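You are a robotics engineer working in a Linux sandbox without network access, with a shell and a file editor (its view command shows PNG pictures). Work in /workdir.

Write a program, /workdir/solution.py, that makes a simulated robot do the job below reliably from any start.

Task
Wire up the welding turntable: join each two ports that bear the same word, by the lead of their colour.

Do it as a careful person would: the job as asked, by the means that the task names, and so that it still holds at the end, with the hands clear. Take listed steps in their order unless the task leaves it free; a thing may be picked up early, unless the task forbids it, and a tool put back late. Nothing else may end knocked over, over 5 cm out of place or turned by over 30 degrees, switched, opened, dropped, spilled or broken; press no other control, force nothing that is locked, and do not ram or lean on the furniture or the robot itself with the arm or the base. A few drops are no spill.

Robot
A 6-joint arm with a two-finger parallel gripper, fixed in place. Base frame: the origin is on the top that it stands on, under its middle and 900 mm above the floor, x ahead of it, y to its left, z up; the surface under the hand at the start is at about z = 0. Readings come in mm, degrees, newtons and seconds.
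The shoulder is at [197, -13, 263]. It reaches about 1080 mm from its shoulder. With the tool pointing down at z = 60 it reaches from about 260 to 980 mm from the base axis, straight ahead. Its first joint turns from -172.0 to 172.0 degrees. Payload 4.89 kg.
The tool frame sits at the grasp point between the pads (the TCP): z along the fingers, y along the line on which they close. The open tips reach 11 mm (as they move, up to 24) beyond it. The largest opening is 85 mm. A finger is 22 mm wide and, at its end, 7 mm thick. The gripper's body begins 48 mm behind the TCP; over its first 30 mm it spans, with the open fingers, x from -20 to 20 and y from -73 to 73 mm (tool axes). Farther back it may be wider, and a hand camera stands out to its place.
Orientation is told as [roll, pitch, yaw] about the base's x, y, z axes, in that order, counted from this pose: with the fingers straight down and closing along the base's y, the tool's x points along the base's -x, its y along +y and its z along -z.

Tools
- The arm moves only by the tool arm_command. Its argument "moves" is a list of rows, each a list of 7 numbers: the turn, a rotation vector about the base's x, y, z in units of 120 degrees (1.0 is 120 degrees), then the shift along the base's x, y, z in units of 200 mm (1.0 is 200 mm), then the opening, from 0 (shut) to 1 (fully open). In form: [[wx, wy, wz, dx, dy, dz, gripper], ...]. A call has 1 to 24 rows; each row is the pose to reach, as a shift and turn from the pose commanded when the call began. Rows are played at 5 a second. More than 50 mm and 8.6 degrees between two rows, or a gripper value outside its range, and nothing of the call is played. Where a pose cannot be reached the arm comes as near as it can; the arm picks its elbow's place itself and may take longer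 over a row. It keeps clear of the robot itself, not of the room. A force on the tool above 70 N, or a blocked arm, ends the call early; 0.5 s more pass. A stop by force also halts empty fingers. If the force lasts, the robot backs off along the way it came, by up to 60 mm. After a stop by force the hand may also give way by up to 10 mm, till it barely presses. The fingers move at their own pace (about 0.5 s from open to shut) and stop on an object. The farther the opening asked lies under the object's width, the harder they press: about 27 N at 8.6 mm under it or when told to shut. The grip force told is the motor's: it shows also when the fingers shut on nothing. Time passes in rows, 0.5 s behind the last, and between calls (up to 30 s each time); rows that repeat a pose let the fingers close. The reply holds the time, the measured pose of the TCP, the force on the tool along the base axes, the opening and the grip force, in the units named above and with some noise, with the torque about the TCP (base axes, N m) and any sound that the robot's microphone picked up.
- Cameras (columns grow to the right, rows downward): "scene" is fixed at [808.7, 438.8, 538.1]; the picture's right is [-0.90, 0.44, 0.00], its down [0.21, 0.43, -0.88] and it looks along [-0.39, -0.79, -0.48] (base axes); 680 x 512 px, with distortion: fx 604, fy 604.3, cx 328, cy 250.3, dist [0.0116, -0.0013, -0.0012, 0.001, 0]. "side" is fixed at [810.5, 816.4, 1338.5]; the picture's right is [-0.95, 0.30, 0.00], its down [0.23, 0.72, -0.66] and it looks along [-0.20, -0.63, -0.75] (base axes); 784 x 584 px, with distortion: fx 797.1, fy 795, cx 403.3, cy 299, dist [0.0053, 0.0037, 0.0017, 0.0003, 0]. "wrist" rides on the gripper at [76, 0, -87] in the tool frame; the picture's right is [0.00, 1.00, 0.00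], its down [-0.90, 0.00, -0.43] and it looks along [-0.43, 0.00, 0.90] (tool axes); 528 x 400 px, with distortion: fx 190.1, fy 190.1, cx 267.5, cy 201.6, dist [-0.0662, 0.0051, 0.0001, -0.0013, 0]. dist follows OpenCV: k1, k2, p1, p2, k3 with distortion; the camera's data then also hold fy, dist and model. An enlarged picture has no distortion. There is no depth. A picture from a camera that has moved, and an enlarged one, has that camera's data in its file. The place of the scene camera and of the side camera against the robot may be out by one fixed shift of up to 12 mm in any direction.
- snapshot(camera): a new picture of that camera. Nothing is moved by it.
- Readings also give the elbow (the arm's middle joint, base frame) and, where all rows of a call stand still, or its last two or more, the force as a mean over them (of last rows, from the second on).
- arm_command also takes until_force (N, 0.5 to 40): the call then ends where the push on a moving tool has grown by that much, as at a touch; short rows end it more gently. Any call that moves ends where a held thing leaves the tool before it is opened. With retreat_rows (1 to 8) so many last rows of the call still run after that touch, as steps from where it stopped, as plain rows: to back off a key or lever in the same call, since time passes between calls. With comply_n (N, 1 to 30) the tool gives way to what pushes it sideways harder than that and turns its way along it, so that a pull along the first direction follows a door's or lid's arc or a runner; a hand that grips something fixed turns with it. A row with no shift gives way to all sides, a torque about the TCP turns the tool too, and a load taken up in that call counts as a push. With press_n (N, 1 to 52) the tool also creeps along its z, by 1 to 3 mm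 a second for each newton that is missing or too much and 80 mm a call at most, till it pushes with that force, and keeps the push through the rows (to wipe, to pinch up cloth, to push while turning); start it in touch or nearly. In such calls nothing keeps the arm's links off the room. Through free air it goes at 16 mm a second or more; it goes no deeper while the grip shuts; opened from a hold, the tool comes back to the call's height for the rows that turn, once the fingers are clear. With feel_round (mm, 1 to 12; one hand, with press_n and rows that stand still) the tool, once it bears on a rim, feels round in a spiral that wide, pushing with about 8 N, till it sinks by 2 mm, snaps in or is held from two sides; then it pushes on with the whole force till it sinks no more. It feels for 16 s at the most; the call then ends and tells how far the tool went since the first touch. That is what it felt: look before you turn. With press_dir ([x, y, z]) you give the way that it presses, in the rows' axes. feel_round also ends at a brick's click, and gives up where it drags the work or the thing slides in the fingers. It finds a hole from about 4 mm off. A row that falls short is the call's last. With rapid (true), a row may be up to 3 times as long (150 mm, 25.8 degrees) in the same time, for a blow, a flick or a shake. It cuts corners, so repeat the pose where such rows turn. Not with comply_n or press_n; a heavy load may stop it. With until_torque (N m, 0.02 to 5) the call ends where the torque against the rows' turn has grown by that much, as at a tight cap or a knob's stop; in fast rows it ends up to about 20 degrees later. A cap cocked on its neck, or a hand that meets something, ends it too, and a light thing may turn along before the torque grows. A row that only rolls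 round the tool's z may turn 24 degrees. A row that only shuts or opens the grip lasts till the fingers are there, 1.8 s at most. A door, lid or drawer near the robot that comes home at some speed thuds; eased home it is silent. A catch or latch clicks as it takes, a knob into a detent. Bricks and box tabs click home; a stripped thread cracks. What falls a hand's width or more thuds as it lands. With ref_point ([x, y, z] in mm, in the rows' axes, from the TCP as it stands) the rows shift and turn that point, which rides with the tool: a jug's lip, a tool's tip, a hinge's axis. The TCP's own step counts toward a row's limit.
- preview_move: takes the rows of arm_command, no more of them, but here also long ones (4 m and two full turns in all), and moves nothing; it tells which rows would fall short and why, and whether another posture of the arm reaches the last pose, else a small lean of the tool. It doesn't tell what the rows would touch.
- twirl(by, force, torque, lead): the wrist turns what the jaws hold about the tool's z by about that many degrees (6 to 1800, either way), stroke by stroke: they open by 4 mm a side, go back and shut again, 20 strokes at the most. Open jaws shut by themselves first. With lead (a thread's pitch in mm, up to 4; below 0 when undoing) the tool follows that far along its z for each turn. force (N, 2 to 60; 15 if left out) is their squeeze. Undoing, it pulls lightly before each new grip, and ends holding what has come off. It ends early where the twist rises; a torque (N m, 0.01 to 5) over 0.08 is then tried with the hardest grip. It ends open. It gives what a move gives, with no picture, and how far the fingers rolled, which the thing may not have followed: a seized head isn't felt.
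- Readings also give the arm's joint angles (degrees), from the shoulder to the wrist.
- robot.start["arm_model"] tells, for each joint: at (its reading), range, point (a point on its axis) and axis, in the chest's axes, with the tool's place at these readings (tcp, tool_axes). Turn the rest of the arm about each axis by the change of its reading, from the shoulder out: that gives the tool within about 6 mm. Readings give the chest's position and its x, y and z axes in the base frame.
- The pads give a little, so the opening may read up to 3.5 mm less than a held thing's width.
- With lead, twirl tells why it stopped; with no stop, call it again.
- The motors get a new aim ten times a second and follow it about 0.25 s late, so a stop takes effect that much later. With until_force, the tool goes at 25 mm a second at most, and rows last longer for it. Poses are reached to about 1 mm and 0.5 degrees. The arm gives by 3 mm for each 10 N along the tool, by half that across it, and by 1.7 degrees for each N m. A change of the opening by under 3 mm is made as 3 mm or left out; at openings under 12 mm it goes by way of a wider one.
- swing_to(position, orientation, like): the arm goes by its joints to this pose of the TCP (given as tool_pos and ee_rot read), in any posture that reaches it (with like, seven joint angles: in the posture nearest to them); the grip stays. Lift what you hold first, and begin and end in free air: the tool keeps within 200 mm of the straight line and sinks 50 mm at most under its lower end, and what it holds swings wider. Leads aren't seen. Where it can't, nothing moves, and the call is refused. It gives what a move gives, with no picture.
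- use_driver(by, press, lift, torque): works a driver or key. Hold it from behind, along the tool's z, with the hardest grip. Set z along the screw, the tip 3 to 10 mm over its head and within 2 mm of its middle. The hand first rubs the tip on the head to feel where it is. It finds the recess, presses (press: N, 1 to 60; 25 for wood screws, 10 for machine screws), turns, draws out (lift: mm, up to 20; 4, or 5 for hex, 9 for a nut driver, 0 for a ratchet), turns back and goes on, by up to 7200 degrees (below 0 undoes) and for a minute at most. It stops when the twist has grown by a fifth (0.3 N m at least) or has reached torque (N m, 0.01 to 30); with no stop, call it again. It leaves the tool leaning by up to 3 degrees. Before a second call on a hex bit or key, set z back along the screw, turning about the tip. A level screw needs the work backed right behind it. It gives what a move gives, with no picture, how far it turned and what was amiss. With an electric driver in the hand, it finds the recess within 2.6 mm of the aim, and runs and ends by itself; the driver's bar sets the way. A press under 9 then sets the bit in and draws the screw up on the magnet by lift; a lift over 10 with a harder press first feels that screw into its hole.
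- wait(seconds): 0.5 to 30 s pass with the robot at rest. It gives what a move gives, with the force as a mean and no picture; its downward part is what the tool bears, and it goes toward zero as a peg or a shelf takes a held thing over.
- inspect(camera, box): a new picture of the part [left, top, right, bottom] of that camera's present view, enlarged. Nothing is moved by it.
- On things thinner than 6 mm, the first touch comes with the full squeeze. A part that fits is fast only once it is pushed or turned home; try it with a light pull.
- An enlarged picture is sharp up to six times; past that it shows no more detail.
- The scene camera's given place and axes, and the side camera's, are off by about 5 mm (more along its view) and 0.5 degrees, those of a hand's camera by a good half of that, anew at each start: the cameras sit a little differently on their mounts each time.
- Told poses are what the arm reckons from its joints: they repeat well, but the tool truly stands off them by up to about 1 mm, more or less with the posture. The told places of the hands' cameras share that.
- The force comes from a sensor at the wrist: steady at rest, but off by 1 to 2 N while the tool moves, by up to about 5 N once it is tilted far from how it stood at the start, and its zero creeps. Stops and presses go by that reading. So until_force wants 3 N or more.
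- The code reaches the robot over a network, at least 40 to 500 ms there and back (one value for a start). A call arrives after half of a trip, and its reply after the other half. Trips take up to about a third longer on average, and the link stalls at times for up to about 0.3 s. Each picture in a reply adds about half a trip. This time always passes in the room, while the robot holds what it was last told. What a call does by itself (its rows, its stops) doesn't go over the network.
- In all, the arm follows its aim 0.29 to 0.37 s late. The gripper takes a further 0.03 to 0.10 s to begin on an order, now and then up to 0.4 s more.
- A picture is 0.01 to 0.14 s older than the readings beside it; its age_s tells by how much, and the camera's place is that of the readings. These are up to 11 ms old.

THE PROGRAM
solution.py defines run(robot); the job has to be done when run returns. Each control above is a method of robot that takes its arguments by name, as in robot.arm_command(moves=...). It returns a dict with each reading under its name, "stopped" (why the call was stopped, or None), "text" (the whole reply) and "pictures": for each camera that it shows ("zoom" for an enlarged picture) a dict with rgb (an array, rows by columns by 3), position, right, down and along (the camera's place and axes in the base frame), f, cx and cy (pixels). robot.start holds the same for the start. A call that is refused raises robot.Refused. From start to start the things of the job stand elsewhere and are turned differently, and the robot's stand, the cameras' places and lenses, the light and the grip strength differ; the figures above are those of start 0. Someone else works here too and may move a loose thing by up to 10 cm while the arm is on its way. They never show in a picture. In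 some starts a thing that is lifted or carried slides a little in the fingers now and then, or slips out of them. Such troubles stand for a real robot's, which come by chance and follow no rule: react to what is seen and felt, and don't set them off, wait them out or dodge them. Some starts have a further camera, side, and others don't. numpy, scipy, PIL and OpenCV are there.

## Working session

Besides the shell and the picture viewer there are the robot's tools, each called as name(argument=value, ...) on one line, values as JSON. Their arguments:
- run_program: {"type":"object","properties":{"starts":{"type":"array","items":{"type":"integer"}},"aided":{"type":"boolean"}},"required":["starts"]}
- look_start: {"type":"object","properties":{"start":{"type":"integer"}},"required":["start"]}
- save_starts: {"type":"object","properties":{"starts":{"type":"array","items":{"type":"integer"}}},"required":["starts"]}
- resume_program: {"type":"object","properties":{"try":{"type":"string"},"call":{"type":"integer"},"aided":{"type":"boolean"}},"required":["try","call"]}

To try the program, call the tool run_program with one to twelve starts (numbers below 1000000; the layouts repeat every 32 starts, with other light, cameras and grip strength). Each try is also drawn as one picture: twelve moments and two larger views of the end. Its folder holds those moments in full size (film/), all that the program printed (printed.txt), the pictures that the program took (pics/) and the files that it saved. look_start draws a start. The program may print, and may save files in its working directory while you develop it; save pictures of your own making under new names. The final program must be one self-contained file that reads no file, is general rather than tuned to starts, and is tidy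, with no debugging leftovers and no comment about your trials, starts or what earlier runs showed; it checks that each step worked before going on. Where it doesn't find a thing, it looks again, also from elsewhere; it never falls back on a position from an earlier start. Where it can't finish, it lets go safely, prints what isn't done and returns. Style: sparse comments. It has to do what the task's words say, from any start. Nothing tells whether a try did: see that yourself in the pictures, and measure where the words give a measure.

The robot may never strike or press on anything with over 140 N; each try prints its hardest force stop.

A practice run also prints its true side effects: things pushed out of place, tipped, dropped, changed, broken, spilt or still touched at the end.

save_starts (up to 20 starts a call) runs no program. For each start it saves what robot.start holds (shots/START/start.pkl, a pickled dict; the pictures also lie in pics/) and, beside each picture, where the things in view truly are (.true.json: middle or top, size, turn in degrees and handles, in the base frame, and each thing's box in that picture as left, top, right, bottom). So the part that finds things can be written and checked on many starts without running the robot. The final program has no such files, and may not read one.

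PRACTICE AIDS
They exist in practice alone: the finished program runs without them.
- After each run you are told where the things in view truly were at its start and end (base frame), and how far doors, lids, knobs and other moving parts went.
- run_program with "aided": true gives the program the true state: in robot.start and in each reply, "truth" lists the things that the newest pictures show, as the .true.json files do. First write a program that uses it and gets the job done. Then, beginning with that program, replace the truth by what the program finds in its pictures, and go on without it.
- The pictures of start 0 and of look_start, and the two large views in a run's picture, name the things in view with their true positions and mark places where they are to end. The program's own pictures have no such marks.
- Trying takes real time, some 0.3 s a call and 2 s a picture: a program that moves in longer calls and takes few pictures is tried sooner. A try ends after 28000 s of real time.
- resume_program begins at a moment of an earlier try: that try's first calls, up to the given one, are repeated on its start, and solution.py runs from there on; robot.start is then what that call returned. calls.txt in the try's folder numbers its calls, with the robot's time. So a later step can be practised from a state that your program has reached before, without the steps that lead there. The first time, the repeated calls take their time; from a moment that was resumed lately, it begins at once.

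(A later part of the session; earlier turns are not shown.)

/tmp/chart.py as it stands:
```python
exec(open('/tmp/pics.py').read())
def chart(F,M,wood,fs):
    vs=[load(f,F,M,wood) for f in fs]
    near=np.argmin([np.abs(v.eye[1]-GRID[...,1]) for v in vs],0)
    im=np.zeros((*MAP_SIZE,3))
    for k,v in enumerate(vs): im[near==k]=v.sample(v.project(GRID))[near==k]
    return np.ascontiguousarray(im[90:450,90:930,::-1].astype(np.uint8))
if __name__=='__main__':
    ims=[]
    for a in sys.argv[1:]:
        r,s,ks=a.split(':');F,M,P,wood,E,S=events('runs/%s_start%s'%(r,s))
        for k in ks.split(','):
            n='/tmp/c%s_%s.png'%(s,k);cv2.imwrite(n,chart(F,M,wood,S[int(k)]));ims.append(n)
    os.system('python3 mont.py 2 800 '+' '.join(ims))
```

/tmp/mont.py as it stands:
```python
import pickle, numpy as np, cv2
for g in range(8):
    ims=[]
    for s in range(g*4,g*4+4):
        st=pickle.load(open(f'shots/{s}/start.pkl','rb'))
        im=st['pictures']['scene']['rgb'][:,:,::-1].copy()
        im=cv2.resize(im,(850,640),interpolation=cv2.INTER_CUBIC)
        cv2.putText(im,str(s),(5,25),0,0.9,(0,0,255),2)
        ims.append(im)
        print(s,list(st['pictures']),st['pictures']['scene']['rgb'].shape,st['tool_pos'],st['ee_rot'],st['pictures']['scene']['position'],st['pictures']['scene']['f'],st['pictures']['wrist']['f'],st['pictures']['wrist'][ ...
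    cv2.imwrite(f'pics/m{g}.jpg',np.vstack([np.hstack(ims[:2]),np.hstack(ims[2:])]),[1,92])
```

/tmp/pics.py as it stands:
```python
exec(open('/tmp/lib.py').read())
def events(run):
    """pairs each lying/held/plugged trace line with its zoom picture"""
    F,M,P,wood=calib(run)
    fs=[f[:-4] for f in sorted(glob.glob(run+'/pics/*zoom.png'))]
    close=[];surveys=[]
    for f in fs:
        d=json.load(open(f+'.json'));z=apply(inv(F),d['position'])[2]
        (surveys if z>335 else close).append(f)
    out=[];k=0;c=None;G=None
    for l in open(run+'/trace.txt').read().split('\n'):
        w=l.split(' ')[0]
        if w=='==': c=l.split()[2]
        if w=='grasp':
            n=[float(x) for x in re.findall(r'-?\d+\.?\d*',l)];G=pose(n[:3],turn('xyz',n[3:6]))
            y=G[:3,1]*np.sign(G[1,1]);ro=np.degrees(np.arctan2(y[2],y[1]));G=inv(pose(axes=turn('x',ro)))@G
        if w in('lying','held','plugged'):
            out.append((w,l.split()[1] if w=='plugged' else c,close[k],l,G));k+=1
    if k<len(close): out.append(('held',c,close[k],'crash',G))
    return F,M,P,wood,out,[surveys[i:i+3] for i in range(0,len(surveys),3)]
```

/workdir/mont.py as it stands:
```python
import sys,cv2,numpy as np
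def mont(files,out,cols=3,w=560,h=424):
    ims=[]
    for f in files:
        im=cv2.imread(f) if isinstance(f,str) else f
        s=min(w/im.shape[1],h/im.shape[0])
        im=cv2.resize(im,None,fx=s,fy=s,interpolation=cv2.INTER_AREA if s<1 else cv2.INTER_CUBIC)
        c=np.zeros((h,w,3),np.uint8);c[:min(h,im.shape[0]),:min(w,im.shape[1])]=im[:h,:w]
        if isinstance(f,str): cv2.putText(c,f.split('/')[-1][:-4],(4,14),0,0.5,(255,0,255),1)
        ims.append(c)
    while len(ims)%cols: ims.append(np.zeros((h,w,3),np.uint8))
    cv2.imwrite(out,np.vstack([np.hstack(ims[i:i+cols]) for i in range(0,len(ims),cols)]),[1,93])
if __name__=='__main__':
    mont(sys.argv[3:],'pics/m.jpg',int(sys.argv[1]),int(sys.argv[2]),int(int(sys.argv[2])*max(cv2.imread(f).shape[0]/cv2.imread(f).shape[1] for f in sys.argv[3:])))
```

run_program(starts=[38,36,40,45,47,50,56,34,35,51,42,62])

```text
start 38: the program ran to its end; ended at 774 s after 334 calls; force stops 0; side effects: none; picture: runs/016_start38/film.png
truly, at the start (base frame, mm): red lead middle [454.0, -127.0, 3.0]; red plug middle [573.0, -260.0, 7.0], turned -138.0 degrees; red plug middle [335.0, 6.0, 7.0], turned -138.0 degrees; yellow lead middle [472.0, -220.0, 3.0]; yellow plug middle [614.0, -345.0, 7.0], turned -131.0 degrees; yellow plug middle [330.0, -95.0, 7.0], turned -131.0 degrees; blue lead middle [591.0, -85.0, 3.0]; blue plug middle [716.0, -227.0, 7.0], turned -139.0 degrees; blue plug middle [466.0, 57.0, 7.0], turned -139.0 degrees; green lead middle [595.0, -248.0, 3.0]; green plug middle [709.0, -399.0, 7.0], turned -143.0 degrees; green plug middle [481.0, -97.0, 7.0], turned -143.0 degrees; vice screw bar middle [385.0, 272.0, 46.0], turned to -0.0 degrees (shut 0.0,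 open 200.0); vice jaw middle [332.0, 219.0, 70.0], slid to 0.0 (shut 0.0, open 80.0)
truly, at the end (base frame, mm): red lead middle [633.0, -301.0, 28.0]; red plug middle [629.0, -426.0, 40.0], turned 136.0 degrees; red plug middle [516.0, -313.0, 40.0], turned -45.0 degrees; yellow lead middle [587.0, -251.0, 25.0]; yellow plug middle [561.0, -371.0, 40.0], turned 148.0 degrees; yellow plug middle [475.0, -286.0, 40.0], turned -45.0 degrees; blue lead middle [450.0, -110.0, 28.0]; blue plug middle [407.0, -218.0, 40.0], turned 134.0 degrees; blue plug middle [349.0, -160.0, 40.0], turned -45.0 degrees; green lead middle [428.0, -110.0, 28.0]; green plug middle [441.0, -252.0, 40.0], turned 136.0 degrees; green plug middle [292.0, -103.0, 40.0], turned -45.0 degrees; vice jaw middle [332.0, 219.0, 70.0], slid to 0.0 (shut 0.0, open 80.0); vice screw bar middle [385.0, 272.0, 46.0], turned to -0.0 degrees (shut 0.0, open 200.0); right workbench drawer middle [371.0, -83.0, -122.0], slid to 0.0 (shut 0.0, open 415.0)
truly, parts that move: vice screw bar turns from 0 (shut) to 200 (open) degrees: -0 at the start, -0 to -0 on the way, -0 at the end; vice jaw slides from 0 (shut) to 80 (open) mm: 0 at the start, 0 to 0 on the way, 0 at the end; right workbench drawer slides from 0 (shut) to 415 (open) mm: 0 at the start, 0 to 0 on the way, 0 at the end; left workbench drawer slides from 0 (shut) to 415 (open) mm: 0 at the start, 0 to 0 on the way, 0 at the end
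setbacks {('red', 0): 1, ('green', 0): 1} presses 0 gaps -0.03416084660312391 0.040716866665183205

start 36: the program ran to its end; ended at 957 s after 421 calls; force stops 0; side effects: none; picture: runs/016_start36/film.png
truly, at the start (base frame, mm): red lead middle [518.0, -87.0, 3.0]; red plug middle [646.0, -212.0, 7.0], turned -134.0 degrees; red plug middle [391.0, 38.0, 7.0], turned -134.0 degrees; yellow lead middle [489.0, -234.0, 3.0]; yellow plug middle [604.0, -384.0, 7.0], turned -143.0 degrees; yellow plug middle [375.0, -83.0, 7.0], turned -143.0 degrees; blue lead middle [622.0, -158.0, 3.0]; blue plug middle [751.0, -296.0, 7.0], turned -137.0 degrees; blue plug middle [492.0, -20.0, 7.0], turned -137.0 degrees; green lead middle [581.0, -238.0, 3.0]; green plug middle [687.0, -395.0, 7.0], turned -146.0 degrees; green plug middle [475.0, -82.0, 7.0], turned -146.0 degrees; vice jaw middle [332.0, 219.0, 70.0], slid to 0.0 (shut 0.0, open 80.0); vice screw bar middle [385.0, 272.0, 46.0], turned to -0.0 degrees (shut 0.0, open 200.0)
truly, at the end (base frame, mm): red lead middle [633.0, -301.0, 32.0]; red plug middle [629.0, -426.0, 40.0], turned 136.0 degrees; red plug middle [516.0, -312.0, 40.0], turned -45.0 degrees; yellow lead middle [596.0, -261.0, 30.0]; yellow plug middle [561.0, -372.0, 40.0], turned 134.0 degrees; yellow plug middle [475.0, -286.0, 40.0], turned 135.0 degrees; blue lead middle [449.0, -110.0, 29.0]; blue plug middle [407.0, -218.0, 40.0], turned 134.0 degrees; blue plug middle [349.0, -160.0, 40.0], turned -45.0 degrees; green lead middle [429.0, -110.0, 29.0]; green plug middle [441.0, -252.0, 40.0], turned 136.0 degrees; green plug middle [292.0, -104.0, 40.0], turned -45.0 degrees; vice jaw middle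 [332.0, 219.0, 70.0], slid to 0.0 (shut 0.0, open 80.0); vice screw bar middle [385.0, 272.0, 46.0], turned to -0.0 degrees (shut 0.0, open 200.0); right workbench drawer middle [371.0, -83.0, -122.0], slid to 0.0 (shut 0.0, open 415.0)
truly, parts that move: vice jaw slides from 0 (shut) to 80 (open) mm: 0 at the start, 0 to 0 on the way, 0 at the end; vice screw bar turns from 0 (shut) to 200 (open) degrees: -0 at the start, -0 to -0 on the way, -0 at the end; right workbench drawer slides from 0 (shut) to 415 (open) mm: 0 at the start, 0 to 0 on the way, 0 at the end; left workbench drawer slides from 0 (shut) to 415 (open) mm: 0 at the start, 0 to 0 on the way, 0 at the end
setbacks {('red', 0): 1, ('yellow', 0): 3, ('yellow', 1): 3} presses 0 gaps -0.24257996194739023 0.20824463058045617

start 40: the program ran to its end; ended at 904 s after 456 calls; force stops 0; side effects: none; picture: runs/016_start40/film.png
truly, at the start (base frame, mm): red lead middle [345.0, 313.0, 3.0]; red plug middle [523.0, 307.0, 7.0], turned -92.0 degrees; red plug middle [166.0, 318.0, 7.0], turned -92.0 degrees; yellow lead middle [361.0, 197.0, 3.0]; yellow plug middle [546.0, 188.0, 7.0], turned -84.0 degrees; yellow plug middle [176.0, 233.0, 7.0], turned -99.0 degrees; blue lead middle [510.0, 347.0, 3.0]; blue plug middle [699.0, 334.0, 7.0], turned -94.0 degrees; blue plug middle [322.0, 359.0, 7.0], turned -94.0 degrees; green lead middle [451.0, 223.0, 5.0]; green plug middle [638.0, 222.0, 7.0], turned -101.0 degrees; green plug middle [276.0, 163.0, 8.0], turned -68.0 degrees
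truly, at the end (base frame, mm): red lead middle [610.0, 234.0, 28.0]; red plug middle [696.0, 144.0, 40.0], turned -179.0 degrees; red plug middle [536.0, 144.0, 40.0], turned -1.0 degrees; yellow lead middle [506.0, 159.0, 40.0]; yellow plug middle [609.0, 134.0, 40.0], turned -179.0 degrees; yellow plug middle [488.0, 134.0, 40.0], turned 2.0 degrees; blue lead middle [346.0, 241.0, 29.0]; blue plug middle [392.0, 134.0, 40.0], turned -179.0 degrees; blue plug middle [310.0, 134.0, 40.0], turned 1.0 degrees; green lead middle [322.0, 222.0, 26.0]; green plug middle [440.0, 139.0, 40.0], turned -180.0 degrees; green plug middle [230.0, 134.0, 40.0], turned 0.0 degrees; fresh filter middle [850.0, 283.0, 43.0], turned 180.0 degrees; brass wing nut middle [947.0, 133.0, 91.0], turned -180.0 degrees; intake cowl middle [1030.0, 133.0, 162.0], turned 180.0 degrees; extractor housing middle [1030.0, 133.0, 96.0], turned 180.0 degrees
truly, parts that move: right workbench drawer slides from 0 (shut) to 415 (open) mm: 0 at the start, 0 to 0 on the way, 0 at the end; left workbench drawer slides from 0 (shut) to 415 (open) mm: 0 at the start, 0 to 0 on the way, 0 at the end; vice jaw slides from 0 (shut) to 80 (open) mm: 0 at the start, 0 to 0 on the way, 0 at the end; vice screw bar turns from 0 (shut) to 200 (open) degrees: -0 at the start, -0 to -0 on the way, -0 at the end
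Not done: the left green port has no plug home in it.
setbacks {('yellow', 1): 3, ('green', 0): 1} presses 5 gaps -2.0 3.25

start 45: the program ran to its end; ended at 763 s after 356 calls; force stops 0; side effects: none; picture: runs/016_start45/film.png
truly, at the start (base frame, mm): red lead middle [493.0, -53.0, 3.0]; red plug middle [621.0, -179.0, 7.0], turned -135.0 degrees; red plug middle [366.0, 73.0, 7.0], turned -135.0 degrees; yellow lead middle [560.0, -285.0, 3.0]; yellow plug middle [678.0, -433.0, 7.0], turned -141.0 degrees; yellow plug middle [442.0, -137.0, 7.0], turned -141.0 degrees; blue lead middle [611.0, -140.0, 3.0]; blue plug middle [747.0, -270.0, 7.0], turned -133.0 degrees; blue plug middle [482.0, -1.0, 7.0], turned -141.0 degrees; green lead middle [406.0, -153.0, 3.0]; green plug middle [512.0, -309.0, 8.0], turned -143.0 degrees; green plug middle [299.0, 3.0, 7.0], turned -146.0 degrees; hammer middle [198.0, -368.0, 16.0], turned -45.0 degrees
truly, at the end (base frame, mm): red lead middle [633.0, -301.0, 28.0]; red plug middle [630.0, -425.0, 40.0], turned 136.0 degrees; red plug middle [516.0, -312.0, 40.0], turned -45.0 degrees; yellow lead middle [587.0, -250.0, 25.0]; yellow plug middle [561.0, -371.0, 40.0], turned 135.0 degrees; yellow plug middle [475.0, -286.0, 40.0], turned -45.0 degrees; blue lead middle [449.0, -109.0, 29.0]; blue plug middle [407.0, -218.0, 40.0], turned 135.0 degrees; blue plug middle [349.0, -160.0, 40.0], turned -44.0 degrees; green lead middle [428.0, -109.0, 26.0]; green plug middle [441.0, -252.0, 40.0], turned 135.0 degrees; green plug middle [293.0, -103.0, 40.0], turned -45.0 degrees; vice jaw middle [333.0, 220.0, 70.0], slid to 0.0 (shut 0.0, open 80.0); vice screw bar middle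 [385.0, 272.0, 46.0], turned to -0.0 degrees (shut 0.0, open 200.0); right workbench drawer middle [372.0, -82.0, -122.0], slid to 0.0 (shut 0.0, open 415.0)
truly, parts that move: right workbench drawer slides from 0 (shut) to 415 (open) mm: 0 at the start, 0 to 0 on the way, 0 at the end; vice jaw slides from 0 (shut) to 80 (open) mm: 0 at the start, 0 to 0 on the way, 0 at the end; vice screw bar turns from 0 (shut) to 200 (open) degrees: -0 at the start, -0 to -0 on the way, -0 at the end; left workbench drawer slides from 0 (shut) to 415 (open) mm: 0 at the start, 0 to 0 on the way, 0 at the end
setbacks {('yellow', 0): 1, ('yellow', 1): 1} presses 0 gaps -0.14885401702830364 0.2637454539665748

start 47: the program ran to its end; ended at 754 s after 375 calls; force stops 0; side effects: none; picture: runs/016_start47/film.png
truly, at the start (base frame, mm): red lead middle [570.0, -152.0, 3.0]; red plug middle [694.0, -281.0, 7.0], turned -136.0 degrees; red plug middle [446.0, -24.0, 7.0], turned -136.0 degrees; yellow lead middle [423.0, -213.0, 5.0]; yellow plug middle [579.0, -312.0, 8.0], turned -119.0 degrees; yellow plug middle [282.0, -88.0, 8.0], turned -129.0 degrees; blue lead middle [552.0, -74.0, 3.0]; blue plug middle [682.0, -211.0, 7.0], turned -136.0 degrees; blue plug middle [421.0, 63.0, 7.0], turned -136.0 degrees; green lead middle [533.0, -320.0, 5.0]; green plug middle [685.0, -431.0, 7.0], turned -124.0 degrees; green plug middle [395.0, -191.0, 12.0], turned -128.0 degrees; vice screw bar middle [385.0, 272.0, 46.0], turned to -0.0 degrees (shut 0.0, open 200.0); vice jaw middle [332.0, 219.0, 70.0], slid to 0.0 (shut 0.0, open 80.0)
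truly, at the end (base frame, mm): red lead middle [632.0, -300.0, 29.0]; red plug middle [629.0, -425.0, 40.0], turned 137.0 degrees; red plug middle [516.0, -312.0, 40.0], turned -44.0 degrees; yellow lead middle [553.0, -240.0, 35.0]; yellow plug middle [560.0, -371.0, 40.0], turned -46.0 degrees; yellow plug middle [475.0, -285.0, 40.0], turned -44.0 degrees; blue lead middle [449.0, -110.0, 27.0]; blue plug middle [407.0, -218.0, 40.0], turned 134.0 degrees; blue plug middle [349.0, -160.0, 40.0], turned -44.0 degrees; green lead middle [428.0, -110.0, 25.0]; green plug middle [441.0, -252.0, 40.0], turned 135.0 degrees; green plug middle [292.0, -103.0, 40.0], turned -44.0 degrees; vice jaw middle [332.0, 219.0, 70.0], slid to 0.0 (shut 0.0, open 80.0); vice screw bar middle [385.0, 272.0, 46.0], turned to -0.0 degrees (shut 0.0, open 200.0); right workbench drawer middle [371.0, -83.0, -122.0], slid to 0.0 (shut 0.0, open 415.0)
truly, parts that move: vice screw bar turns from 0 (shut) to 200 (open) degrees: -0 at the start, -0 to -0 on the way, -0 at the end; vice jaw slides from 0 (shut) to 80 (open) mm: 0 at the start, 0 to 0 on the way, 0 at the end; right workbench drawer slides from 0 (shut) to 415 (open) mm: 0 at the start, 0 to 0 on the way, 0 at the end; left workbench drawer slides from 0 (shut) to 415 (open) mm: 0 at the start, 0 to 0 on the way, 0 at the end
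setbacks {('green', 0): 3} presses 0 gaps -0.19275915801937646 0.3577203493495933

start 50: the program ran to its end; ended at 1033 s after 415 calls; force stops 0; side effects: none; picture: runs/016_start50/film.png
truly, at the start (base frame, mm): red lead middle [497.0, 302.0, 3.0]; red plug middle [676.0, 303.0, 7.0], turned -90.0 degrees; red plug middle [318.0, 301.0, 7.0], turned -90.0 degrees; yellow lead middle [453.0, 191.0, 3.0]; yellow plug middle [642.0, 195.0, 7.0], turned -89.0 degrees; yellow plug middle [264.0, 188.0, 7.0], turned -89.0 degrees; blue lead middle [503.0, 354.0, 3.0]; blue plug middle [691.0, 364.0, 7.0], turned -87.0 degrees; blue plug middle [314.0, 345.0, 7.0], turned -87.0 degrees; green lead middle [349.0, 160.0, 3.0]; green plug middle [537.0, 145.0, 7.0], turned -95.0 degrees; green plug middle [160.0, 175.0, 7.0], turned -95.0 degrees; vice screw bar middle [30.0, 465.0, 46.0], turned to -0.0 degrees (shut 0.0, open 200.0); vice jaw middle [30.0, 390.0, 70.0], slid to 0.0 (shut 0.0, open 80.0)
truly, at the end (base frame, mm): red lead middle [610.0, 234.0, 28.0]; red plug middle [696.0, 144.0, 40.0], turned -179.0 degrees; red plug middle [536.0, 144.0, 40.0], turned 0.0 degrees; yellow lead middle [542.0, 238.0, 25.0]; yellow plug middle [609.0, 134.0, 40.0], turned -180.0 degrees; yellow plug middle [488.0, 134.0, 40.0], turned 0.0 degrees; blue lead middle [346.0, 240.0, 26.0]; blue plug middle [392.0, 134.0, 40.0], turned 180.0 degrees; blue plug middle [310.0, 134.0, 40.0], turned 1.0 degrees; green lead middle [340.0, 225.0, 36.0]; green plug middle [440.0, 134.0, 40.0], turned 0.0 degrees; green plug middle [230.0, 134.0, 40.0], turned -180.0 degrees; vice jaw middle [30.0, 390.0, 70.0], slid to 0.0 (shut 0.0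, open 80.0); vice screw bar middle [30.0, 465.0, 46.0], turned to -0.0 degrees (shut 0.0, open 200.0); right workbench drawer middle [271.0, 205.0, -122.0], slid to 0.0 (shut 0.0, open 415.0)
truly, parts that move: vice screw bar turns from 0 (shut) to 200 (open) degrees: -0 at the start, -0 to -0 on the way, -0 at the end; vice jaw slides from 0 (shut) to 80 (open) mm: 0 at the start, 0 to 0 on the way, 0 at the end; right workbench drawer slides from 0 (shut) to 415 (open) mm: 0 at the start, 0 to 0 on the way, 0 at the end; left workbench drawer slides from 0 (shut) to 415 (open) mm: 0 at the start, 0 to 0 on the way, 0 at the end
setbacks {('red', 1): 1, ('green', 0): 4, ('green', 1): 3} presses 0 gaps -0.18689667952762987 0.06575963962965782

start 56: the program ran to its end; ended at 723 s after 336 calls; force stops 0; side effects: none; picture: runs/016_start56/film.png
truly, at the start (base frame, mm): red lead middle [551.0, -126.0, 3.0]; red plug middle [677.0, -253.0, 7.0], turned -135.0 degrees; red plug middle [424.0, 0.0, 7.0], turned -135.0 degrees; yellow lead middle [489.0, -229.0, 3.0]; yellow plug middle [630.0, -355.0, 7.0], turned -132.0 degrees; yellow plug middle [349.0, -102.0, 7.0], turned -132.0 degrees; blue lead middle [620.0, -109.0, 3.0]; blue plug middle [754.0, -242.0, 7.0], turned -135.0 degrees; blue plug middle [485.0, 24.0, 7.0], turned -135.0 degrees; green lead middle [542.0, -313.0, 3.0]; green plug middle [669.0, -454.0, 7.0], turned -138.0 degrees; green plug middle [416.0, -173.0, 7.0], turned -138.0 degrees; vice jaw middle [333.0, 220.0, 70.0], slid to 0.0 (shut 0.0, open 80.0)
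truly, at the end (base frame, mm): red lead middle [633.0, -301.0, 28.0]; red plug middle [630.0, -425.0, 40.0], turned 136.0 degrees; red plug middle [516.0, -312.0, 40.0], turned -45.0 degrees; yellow lead middle [587.0, -250.0, 25.0]; yellow plug middle [561.0, -371.0, 40.0], turned 135.0 degrees; yellow plug middle [475.0, -285.0, 40.0], turned -45.0 degrees; blue lead middle [450.0, -110.0, 27.0]; blue plug middle [407.0, -218.0, 40.0], turned 136.0 degrees; blue plug middle [349.0, -160.0, 40.0], turned -45.0 degrees; green lead middle [428.0, -110.0, 27.0]; green plug middle [441.0, -252.0, 40.0], turned 135.0 degrees; green plug middle [293.0, -103.0, 40.0], turned -45.0 degrees; vice jaw middle [333.0, 220.0, 70.0], slid to 0.0 (shut 0.0, open 80.0); vice screw bar middle [385.0, 272.0, 46.0], turned to -0.0 degrees (shut 0.0, open 200.0); right workbench drawer middle [372.0, -82.0, -122.0], slid to 0.0 (shut 0.0, open 415.0)
truly, parts that move: vice jaw slides from 0 (shut) to 80 (open) mm: 0 at the start, 0 to 0 on the way, 0 at the end; right workbench drawer slides from 0 (shut) to 415 (open) mm: 0 at the start, 0 to 0 on the way, 0 at the end; vice screw bar turns from 0 (shut) to 200 (open) degrees: -0 at the start, -0 to -0 on the way, -0 at the end; left workbench drawer slides from 0 (shut) to 415 (open) mm: 0 at the start, 0 to 0 on the way, 0 at the end
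setbacks {('green', 0): 1, ('green', 1): 1} presses 0 gaps -0.2756169231183864 0.08212767989543694

start 34: the program ran to its end; ended at 745 s after 363 calls; force stops 0; side effects: none; picture: runs/016_start34/film.png
truly, at the start (base frame, mm): red lead middle [511.0, -56.0, 3.0]; red plug middle [627.0, -191.0, 7.0], turned -139.0 degrees; red plug middle [395.0, 80.0, 7.0], turned -139.0 degrees; yellow lead middle [466.0, -225.0, 3.0]; yellow plug middle [586.0, -371.0, 7.0], turned -141.0 degrees; yellow plug middle [346.0, -79.0, 7.0], turned -141.0 degrees; blue lead middle [644.0, -160.0, 3.0]; blue plug middle [758.0, -312.0, 7.0], turned -143.0 degrees; blue plug middle [531.0, -9.0, 7.0], turned -143.0 degrees; green lead middle [544.0, -168.0, 3.0]; green plug middle [665.0, -313.0, 7.0], turned -140.0 degrees; green plug middle [422.0, -23.0, 7.0], turned -140.0 degrees; hammer middle [198.0, -368.0, 16.0], turned -45.0 degrees
truly, at the end (base frame, mm): red lead middle [633.0, -301.0, 29.0]; red plug middle [630.0, -425.0, 40.0], turned 136.0 degrees; red plug middle [516.0, -312.0, 40.0], turned -46.0 degrees; yellow lead middle [595.0, -258.0, 31.0]; yellow plug middle [561.0, -371.0, 40.0], turned -45.0 degrees; yellow plug middle [475.0, -286.0, 40.0], turned -45.0 degrees; blue lead middle [450.0, -110.0, 28.0]; blue plug middle [407.0, -218.0, 40.0], turned 135.0 degrees; blue plug middle [349.0, -160.0, 40.0], turned -45.0 degrees; green lead middle [428.0, -110.0, 28.0]; green plug middle [441.0, -252.0, 40.0], turned 135.0 degrees; green plug middle [293.0, -103.0, 40.0], turned -45.0 degrees; vice jaw middle [333.0, 220.0, 70.0], slid to 0.0 (shut 0.0, open 80.0); vice screw bar middle [385.0, 272.0, 46.0],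 turned to -0.0 degrees (shut 0.0, open 200.0); right workbench drawer middle [372.0, -82.0, -122.0], slid to 0.0 (shut 0.0, open 415.0)
truly, parts that move: right workbench drawer slides from 0 (shut) to 415 (open) mm: 0 at the start, 0 to 0 on the way, 0 at the end; vice jaw slides from 0 (shut) to 80 (open) mm: 0 at the start, 0 to 0 on the way, 0 at the end; vice screw bar turns from 0 (shut) to 200 (open) degrees: -0 at the start, -0 to -0 on the way, -0 at the end; left workbench drawer slides from 0 (shut) to 415 (open) mm: 0 at the start, 0 to 0 on the way, 0 at the end
setbacks {('yellow', 0): 3, ('yellow', 1): 1} presses 0 gaps -0.1614158245765748 0.20008211984590776

start 35: the program ran to its end; ended at 1017 s after 473 calls; force stops 0; side effects: none; picture: runs/016_start35/film.png
truly, at the start (base frame, mm): red lead middle [591.0, -163.0, 3.0]; red plug middle [719.0, -288.0, 7.0], turned -134.0 degrees; red plug middle [463.0, -38.0, 7.0], turned -134.0 degrees; yellow lead middle [415.0, -172.0, 3.0]; yellow plug middle [531.0, -318.0, 7.0], turned -136.0 degrees; yellow plug middle [296.0, -27.0, 7.0], turned -134.0 degrees; blue lead middle [614.0, -103.0, 3.0]; blue plug middle [738.0, -245.0, 7.0], turned -139.0 degrees; blue plug middle [489.0, 39.0, 7.0], turned -139.0 degrees; green lead middle [509.0, -253.0, 5.0]; green plug middle [661.0, -366.0, 7.0], turned -126.0 degrees; green plug middle [352.0, -150.0, 8.0], turned -127.0 degrees; hammer middle [198.0, -368.0, 16.0], turned -45.0 degrees
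truly, at the end (base frame, mm): red lead middle [633.0, -301.0, 27.0]; red plug middle [630.0, -425.0, 40.0], turned 136.0 degrees; red plug middle [516.0, -312.0, 40.0], turned -45.0 degrees; yellow lead middle [595.0, -259.0, 34.0]; yellow plug middle [561.0, -371.0, 40.0], turned -45.0 degrees; yellow plug middle [475.0, -285.0, 40.0], turned -45.0 degrees; blue lead middle [462.0, -127.0, 38.0]; blue plug middle [407.0, -218.0, 40.0], turned 135.0 degrees; blue plug middle [349.0, -160.0, 40.0], turned -45.0 degrees; green lead middle [433.0, -115.0, 28.0]; green plug middle [441.0, -252.0, 40.0], turned 136.0 degrees; green plug middle [293.0, -103.0, 40.0], turned -45.0 degrees; vice jaw middle [333.0, 220.0, 70.0], slid to 0.0 (shut 0.0, open 80.0); vice screw bar middle [385.0, 272.0, 46.0], turned to -0.0 degrees (shut 0.0, open 200.0); right workbench drawer middle [372.0, -82.0, -122.0], slid to 0.0 (shut 0.0, open 415.0)
truly, parts that move: right workbench drawer slides from 0 (shut) to 415 (open) mm: 0 at the start, 0 to 0 on the way, 0 at the end; vice jaw slides from 0 (shut) to 80 (open) mm: 0 at the start, 0 to 0 on the way, 0 at the end; vice screw bar turns from 0 (shut) to 200 (open) degrees: -0 at the start, -0 to -0 on the way, -0 at the end; left workbench drawer slides from 0 (shut) to 415 (open) mm: 0 at the start, 0 to 0 on the way, 0 at the end
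setbacks {('yellow', 0): 6, ('yellow', 1): 1, ('green', 0): 3} presses 0 gaps -0.18537379903673062 0.09879999753605767

start 51: the program ran to its end; ended at 650 s after 324 calls; force stops 0; side effects: none; picture: runs/016_start51/film.png
truly, at the start (base frame, mm): red lead middle [648.0, 220.0, 4.0]; red plug middle [823.0, 257.0, 7.0], turned -81.0 degrees; red plug middle [477.0, 168.0, 12.0], turned -62.0 degrees; yellow lead middle [545.0, 170.0, 3.0]; yellow plug middle [734.0, 179.0, 7.0], turned -89.0 degrees; yellow plug middle [356.0, 160.0, 7.0], turned -88.0 degrees; blue lead middle [466.0, 333.0, 3.0]; blue plug middle [655.0, 340.0, 7.0], turned -88.0 degrees; blue plug middle [277.0, 327.0, 7.0], turned -88.0 degrees; green lead middle [439.0, 242.0, 3.0]; green plug middle [628.0, 247.0, 7.0], turned -88.0 degrees; green plug middle [250.0, 236.0, 7.0], turned -88.0 degrees; vice jaw middle [80.0, 390.0, 70.0], slid to 0.0 (shut 0.0, open 80.0); vice screw bar middle [80.0, 465.0, 46.0], turned to -0.0 degrees (shut 0.0, open 200.0)
truly, at the end (base frame, mm): red lead middle [660.0, 234.0, 26.0]; red plug middle [746.0, 144.0, 40.0], turned -179.0 degrees; red plug middle [586.0, 144.0, 40.0], turned 0.0 degrees; yellow lead middle [591.0, 237.0, 23.0]; yellow plug middle [659.0, 134.0, 40.0], turned -179.0 degrees; yellow plug middle [538.0, 134.0, 40.0], turned 0.0 degrees; blue lead middle [396.0, 240.0, 27.0]; blue plug middle [442.0, 134.0, 40.0], turned -179.0 degrees; blue plug middle [360.0, 134.0, 40.0], turned 0.0 degrees; green lead middle [381.0, 225.0, 27.0]; green plug middle [490.0, 134.0, 40.0], turned -180.0 degrees; green plug middle [280.0, 134.0, 40.0], turned 0.0 degrees; vice jaw middle [80.0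, 390.0, 70.0], slid to 0.0 (shut 0.0, open 80.0); vice screw bar middle [80.0, 465.0, 46.0], turned to -0.0 degrees (shut 0.0, open 200.0); right workbench drawer middle [321.0, 205.0, -122.0], slid to 0.0 (shut 0.0, open 415.0)
truly, parts that move: vice jaw slides from 0 (shut) to 80 (open) mm: 0 at the start, 0 to 0 on the way, 0 at the end; vice screw bar turns from 0 (shut) to 200 (open) degrees: -0 at the start, -0 to -0 on the way, -0 at the end; right workbench drawer slides from 0 (shut) to 415 (open) mm: 0 at the start, 0 to 0 on the way, 0 at the end; left workbench drawer slides from 0 (shut) to 415 (open) mm: 0 at the start, 0 to 0 on the way, 0 at the end
setbacks {('yellow', 1): 1} presses 0 gaps -0.15167978140924188 0.10200465693489058

start 42: the program ran to its end; ended at 645 s after 333 calls; force stops 0; side effects: none; picture: runs/016_start42/film.png
truly, at the start (base frame, mm): red lead middle [657.0, -199.0, 3.0]; red plug middle [790.0, -319.0, 7.0], turned -132.0 degrees; red plug middle [524.0, -79.0, 7.0], turned -132.0 degrees; yellow lead middle [431.0, -153.0, 5.0]; yellow plug middle [579.0, -270.0, 8.0], turned -136.0 degrees; yellow plug middle [282.0, -37.0, 7.0], turned -128.0 degrees; blue lead middle [557.0, -66.0, 3.0]; blue plug middle [700.0, -189.0, 7.0], turned -131.0 degrees; blue plug middle [414.0, 58.0, 7.0], turned -131.0 degrees; green lead middle [529.0, -240.0, 3.0]; green plug middle [627.0, -402.0, 7.0], turned -149.0 degrees; green plug middle [431.0, -79.0, 7.0], turned -149.0 degrees; hammer middle [198.0, -368.0, 16.0], turned -45.0 degrees
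truly, at the end (base frame, mm): red lead middle [633.0, -301.0, 29.0]; red plug middle [630.0, -425.0, 40.0], turned 136.0 degrees; red plug middle [516.0, -312.0, 40.0], turned -45.0 degrees; yellow lead middle [590.0, -252.0, 24.0]; yellow plug middle [561.0, -371.0, 40.0], turned 135.0 degrees; yellow plug middle [475.0, -286.0, 40.0], turned 135.0 degrees; blue lead middle [450.0, -110.0, 28.0]; blue plug middle [407.0, -218.0, 40.0], turned 135.0 degrees; blue plug middle [349.0, -160.0, 40.0], turned -45.0 degrees; green lead middle [428.0, -110.0, 28.0]; green plug middle [441.0, -252.0, 40.0], turned 135.0 degrees; green plug middle [293.0, -103.0, 40.0], turned -45.0 degrees; vice jaw middle [333.0, 220.0, 70.0], slid to 0.0 (shut 0.0, open 80.0); vice screw bar middle [385.0, 272.0, 46.0], turned to -0.0 degrees (shut 0.0, open 200.0); right workbench drawer middle [372.0, -82.0, -122.0], slid to 0.0 (shut 0.0, open 415.0)
truly, parts that move: right workbench drawer slides from 0 (shut) to 415 (open) mm: 0 at the start, 0 to 0 on the way, 0 at the end; vice jaw slides from 0 (shut) to 80 (open) mm: 0 at the start, 0 to 0 on the way, 0 at the end; vice screw bar turns from 0 (shut) to 200 (open) degrees: -0 at the start, -0 to -0 on the way, -0 at the end; left workbench drawer slides from 0 (shut) to 415 (open) mm: 0 at the start, 0 to 0 on the way, 0 at the end
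setbacks {('yellow', 1): 1, ('green', 0): 1} presses 0 gaps -0.07296703590658038 0.08867844612068623

start 62: the program ran to its end; ended at 830 s after 408 calls; force stops 0; side effects: none; picture: runs/016_start62/film.png
truly, at the start (base frame, mm): red lead middle [347.0, 271.0, 5.0]; red plug middle [520.0, 317.0, 7.0], turned -77.0 degrees; red plug middle [172.0, 232.0, 7.0], turned -82.0 degrees; yellow lead middle [359.0, 167.0, 3.0]; yellow plug middle [548.0, 175.0, 7.0], turned -88.0 degrees; yellow plug middle [170.0, 159.0, 7.0], turned -88.0 degrees; blue lead middle [498.0, 335.0, 3.0]; blue plug middle [687.0, 319.0, 7.0], turned -94.0 degrees; blue plug middle [310.0, 348.0, 7.0], turned -94.0 degrees; green lead middle [441.0, 283.0, 3.0]; green plug middle [627.0, 275.0, 7.0], turned -86.0 degrees; green plug middle [254.0, 295.0, 7.0], turned -87.0 degrees; hammer middle [350.0, -120.0, 16.0], turned 0.0 degrees
truly, at the end (base frame, mm): red lead middle [596.0, 223.0, 32.0]; red plug middle [696.0, 144.0, 40.0], turned -180.0 degrees; red plug middle [536.0, 144.0, 40.0], turned 180.0 degrees; yellow lead middle [542.0, 238.0, 24.0]; yellow plug middle [609.0, 134.0, 40.0], turned -180.0 degrees; yellow plug middle [488.0, 134.0, 40.0], turned 0.0 degrees; blue lead middle [346.0, 240.0, 27.0]; blue plug middle [392.0, 134.0, 40.0], turned 180.0 degrees; blue plug middle [310.0, 134.0, 40.0], turned 1.0 degrees; green lead middle [331.0, 225.0, 28.0]; green plug middle [440.0, 134.0, 40.0], turned -179.0 degrees; green plug middle [230.0, 134.0, 40.0], turned 0.0 degrees; vice jaw middle [30.0, 390.0, 70.0], slid to 0.0 (shut 0.0, open 80.0); vice screw bar middle [30.0, 465.0, 46.0], turned to -0.0 degrees (shut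 0.0, open 200.0); right workbench drawer middle [271.0, 205.0, -122.0], slid to 0.0 (shut 0.0, open 415.0)
truly, parts that move: right workbench drawer slides from 0 (shut) to 415 (open) mm: 0 at the start, 0 to 0 on the way, 0 at the end; left workbench drawer slides from 0 (shut) to 415 (open) mm: 0 at the start, 0 to 0 on the way, 0 at the end; vice jaw slides from 0 (shut) to 80 (open) mm: 0 at the start, 0 to 0 on the way, 0 at the end; vice screw bar turns from 0 (shut) to 200 (open) degrees: -0 at the start, -0 to -0 on the way, -0 at the end
setbacks {('red', 1): 3, ('yellow', 0): 1} presses 1 gaps -0.22011370776805284 0.041617728559602635
```

```bash
cd /workdir && ./sb.sh 016 40 36 50 35 34 47 62 | grep -v seats; ./sb.sh 016 40 | grep seats | cut -c1-300; python3 /tmp/chart.py 016:40:0,2,3,5,6,7,8,10 >/dev/null 2>&1
```

```text
# 40 0:y0 @60,-88/-84 | 1:y1 @92,160/107 stop(111,143,26) blk stop(98,139,26) blk | 2:y1 @97,160/103 stop(102,139,26) blk stop(89,136,26) blk | 3:tug y1 @98,116 c6 stop(98,116,25) blk | 4:y1 @103,161/96 | 5:g1 @50,176/113 | 6:tug g0 @118,47 c5 put105,58 | 7:g0 @51,-18/-106 c10 stop(60,2,99) stop(60,2,100) nosnap | 8:press g0 nosnap | 9:press g0 nosnap | 10:press g0 nosnap | 11:press g0 nosnap | 12:press g0 nosnap | 13:r0 @178,-76/-92 | 14:r1 @211,44/77 | 15:b1 @231,148/86 | 16:b0 @222,-111/-75 round211
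# 36 0:g1 @152,120/79 | 1:g0 @157,-57/-94 | 2:roll stop(24,-180,32) | 3:y0 @40,-196/-97 c6 put90,-226 | 4:tug y0 @89,-180 c0 put135,-211 | 5:y0 @136,-212/-88 | 6:tug y1 @131,75 c2 stop(131,75,25) blk stop(144,78,25) blk | 7:tug y1 @130,60 c3 put105,-1 | 8:tug y1 @116,21 c0 put120,-0 | 9:y1 @101,36/134 | 10:r0 @179,-115/-90 c2 stop(166,-94,26) blk stop(153,-94,26) blk | 11:b1 @206,152/88 | 12:b0 @214,-119/-78 round205 | 13:r0 @171,-114/-87 c4 | 14:r1 @203,43/80
# 50 0:y0 @68,-189/-89 | 1:y1 @87,136/116 | 2:g1 | 3:g1 | 4:roll stop(19,-70,32) stop(45,-70,35) | 5:roll stop(19,-71,32) | 6:b1 @217,151/93 | 7:b0 @242,-106/-70 | 8:tug g0 @61,39 c10 put210,-72 | 9:r0 @175,-235/-91 | 10:r1 @192,47/83 stop(203,24,26) blk put210,-24 | 11:r1 @212,-22/101 | 12:tug g1 @94,242 c1 put120,259 | 13:g1 @88,277/120 | 14:tug g0 @173,-26 c0 put195,-11 | 15:g0 @198,-12/-96
# 35 0:roll stop(19,-82,32) | 1:y0 @38,-98/-91 c6 put120,-97 stop(120,-83,30) | 2:g1 @44,153/119 c5 stop(57,134,28) blk | 3:g0 @98,-60/-113 stop(95,-35,26) blk stop(107,-40,26) blk | 4:g0 @101,-60/-103 c3 stop(93,-35,27) blk stop(81,-32,27) blk | 5:tug g0 @120,98 c5 put150,-22 | 6:g0 @85,-15/-118 c4 | 7:tug y0 @51,-51 c1 | 8:tug y0 @63,-33 c2 put105,-80 | 9:r0 @177,-218/-89 | 10:r1 @192,47/83 | 11:y0 @106,-77/-91 c4 put150,-47 | 12:b1 @246,198/86 | 13:b0 @229,-112/-73 round216 | 14:tug y0 @146,5 c1 put195,-50 | 15:y0 @207,-49/-67 round194 | 16:tug y1 @126,46 c3 put150,38 stop(151,-62,37) | 17:y1 @151,83/113 c3
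# 34 0:roll stop(19,-154,32) stop(55,-154,36) | 1:g1 @155,204/85 | 2:g0 @164,-50/-93 | 3:roll stop(28,-156,32) | 4:b1 @241,137/82 | 5:b0 @215,-115/-81 round208 | 6:tug y0 @58,-107 c3 put90,-140 | 7:y0 @88,-140/-94 | 8:tug y1 @148,66 c2 put120,-4 | 9:y1 @123,47/124 | 10:r0 @178,-83/-95 | 11:r1 @220,39/75
# 47 0:y0 @63,-123/-68 | 1:y1 @49,139/124 | 2:g1 @108,38/116 | 3:g0 @154,-85/-83 c6 stop(164,-60,27) blk put210,-1 stop(210,13,45) stop(162,-47,27) | 4:g0 @169,-62/-67 c7 stop(90,24,95) put90,50 stop(90,73,95) stop(91,24,28) | 5:r0 @164,-191/-100 | 6:r1 @198,58/89 | 7:tug g0 @134,62 c4 put105,79 | 8:g0 @190,27/-108 stop(184,52,26) blk | 9:b1 @214,266/90 | 10:b0 @208,-117/-79 round200
# 62 0:y0 @47,-90/-88 c5 put90,-120 | 1:y0 @93,-120/-88 | 2:y1 @94,143/115 | 3:r0 @194,-71/-76 c4 | 4:r1 @144,67/96 round208 put120,-251 stop(120,-269,26) | 5:r1 @112,-242/122 stop(123,-260,26) blk stop(113,-267,97) stop(74,-71,97) put105,-198 stop(118,-222,97) | 6:tug r1 @148,-215 c0 put135,-220 | 7:press r0 nosnap | 8:r1 @146,-218/86 | 9:g1 @167,217/92 | 10:g0 @188,-44/-85 | 11:b1 @221,161/86 | 12:b0 @214,-114/-78 round206
   seats 
```

View /workdir/pics/m.jpg

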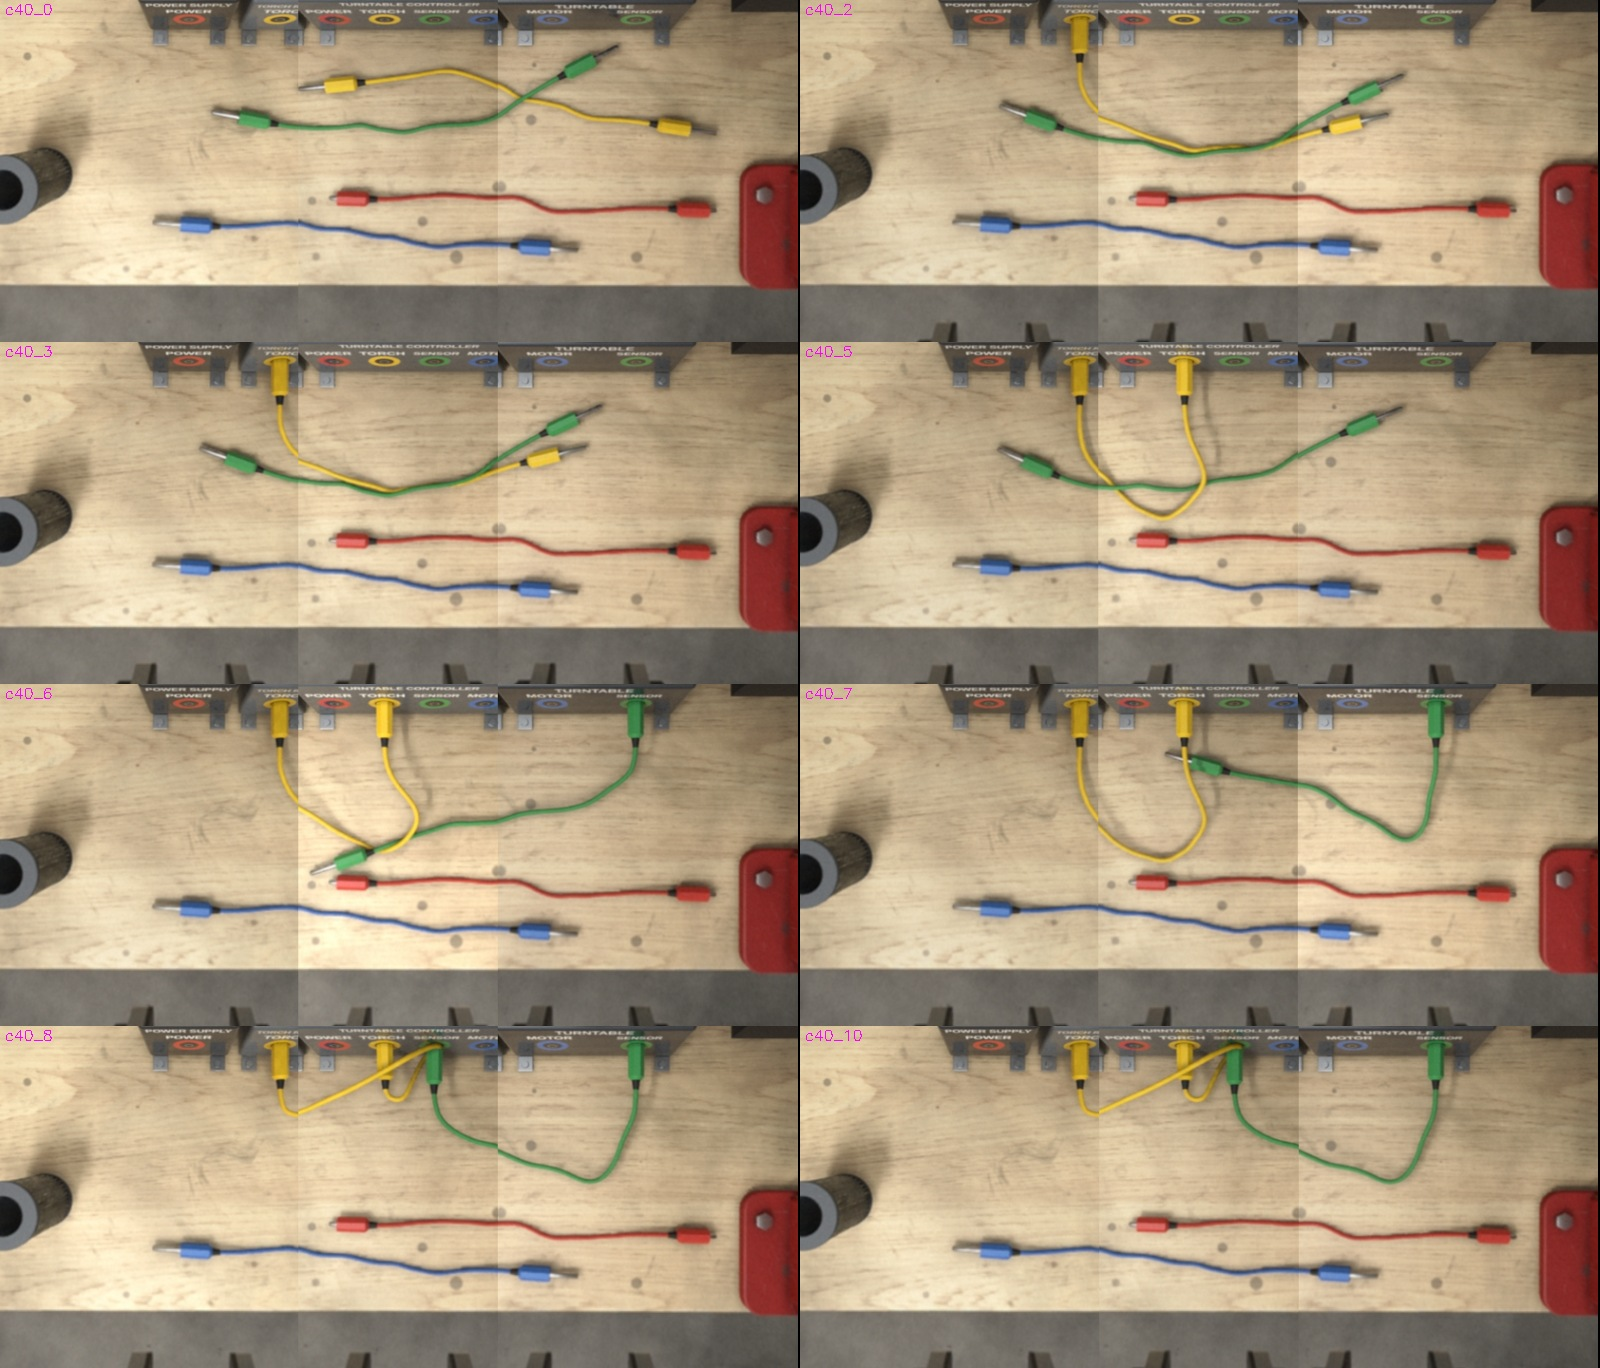

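```bash
cd /workdir && blk(){ awk -v k=$2 '/^== /{c++} c==k+1' runs/016_start$1/trace.txt | grep -vE "^   (gap|loose|option)" | head -$3 | sed -E 's/ T \[[^]]*\]//; s/ j7 \S+//' | cut -c1-175; }; blk 50 2 6; echo; blk 62 4 24; python3 /tmp/chart.py 016:62:4,5,6,8 016:47:3,4,5,8 >/dev/null 2>&1
```

```text
== take green 1
   t239 [ 53.7 290.2 175. ] az-96 [-20.  -0.] err [ 12.1 -10.5   9.7] F [-0.7 -1.2  2. ] w 19.6  ["out of reach, approached as far as the arm can: row 14 (row 14: the arm woul
   t242 [200.   0. 175.] az-96 [-20.  -0.] err [0.5 0.4 0.1] F [-0.7 -0.6  1.7] w 19.6  
   t245 [ 53.7 290.2 175. ] az-96 [-20.  -0.] err [ 4.7 -8.7  0.3] F [-0.7 -1.   1.3] w 19.6  ["out of reach, approached as far as the arm can: row 8 (row 8: the arm would mee
   t249 [176.4 190.  273.4] az-180 [0. 0.] err [-0.1 -0.1 -0.2] F [-0.9 -0.   0.3] w 19.6  
   t252 [176.4   0.  273.4] az-180 [0. 0.] err [ 0.3 -0.9 -0.2] F [-0.   0.2  0.9] w 19.6  

== take red 1
   t304 [146.2  46.7 175. ] az92 [ 0. -8.] err [-0.1  0.2  0.2] F [0.5 0.2 0.1] w 22.9  
   t308 [146.2  46.7 100.8] az92 [ 0. -8.] err [-0.1  0.1 -0.2] F [ 0.4  0.5 -0.1] w 22.9 {'until_force': 10} 
   fits [0.95]
lying [144.4  66.9   7.2] [-0.1  1.3 95.7] 0.95 guess [145.5  68.    7.4] [ 0.  0. 92.]
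grasp [-21.3  -0.   18. ] [-179.9   -8.    -0. ] 23 True 1.8 -13.0
   t310 [146.4  46.  100.6] az96 [-0. -7.] err [-0.5 -0.5  0.3] F [0.7 0.2 0. ] w 22.9 {'until_force': 10} 
   t313 [146.4  46.   32.1] az96 [-0. -7.] err [-0.3 -0.1  0.4] F [0.6 0.1 0.3] w 22.9 {'until_force': 6} 
   t315 [133.5  44.7  32.1] az96 [-0. -7.] err [ 0.  -0.1 -0. ] F [0.8 0.  0.1] w 22.9 {'until_force': 8} 
   t316 [133.5  44.7  25.6] az96 [-0. -7.] err [ 0.2 -0.3 -0. ] F [ 0.3 -0.1  0.1] w 22.9 {'until_force': 6} 
   t317 [133.5  44.7  25.6] az96 [-0. -7.] err [ 0.2 -0.2 -0. ] F [0.8 0.  0.3] w 14.8  
   t319 [133.6  44.6  44.5] az96 [-0. -7.] err [ 0.  -0.1 -0.1] F [ 0.8  0.3 -1.2] w 14.8 {'until_force': 6} 
   fits [0.46 0.14 0.08 0.9 ]
held [-3.5  0.   0.1] [-0.2  0.9  0.2] 0.9
round [136.  20.  28.] 208.0 -71.0
   t326 [205.4 -73.5  44.4] az96 [-0. -7.] err [-0.3  0.2 -0.1] F [ 0.7  0.5 -0.9] w 14.8 {'until_force': 6} 
   t329 [205.4 -73.5  96.3] az96 [-0. -7.] err [-0.1  0.5  0.2] F [ 1.   0.2 -0.9] w 14.8 {'until_force': 6} 
   t336 [ 65.6 -71.2  95.6] az180 [ 0. -9.] err [-0.1  0.4 -0.2] F [ 0.7 -0.2 -0.4] w 14.8 {'until_force': 6} 
   t339 [ 53.6 -71.2  57.2] az180 [ 0. -9.] err [0.2 0.3 0.3] F [ 0.6  0.5 -0.1] w 14.8 {'until_force': 10} 
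   fits [0.95]
held [-0.  -0.2  0.1] [ 0.8 -2.5 -0.7] 0.95
   t341 [ 53.6 -71.1  95.6] az180 [ 0. -9.] err [ 0.   0.1 -0. ] F [ 0.4  0.  -1.1] w 14.8 {'until_force': 6} 
put down [ 120.  -251.1   78. ] [ 0.  0. 90.]
   t353 [ 120.  -269.2   95.6] az90 [ 0. -9.] err [ 0.  -0.5  0.2] F [ 0.5  0.7 -0.5] w 14.8 {'until_force': 6} 
```

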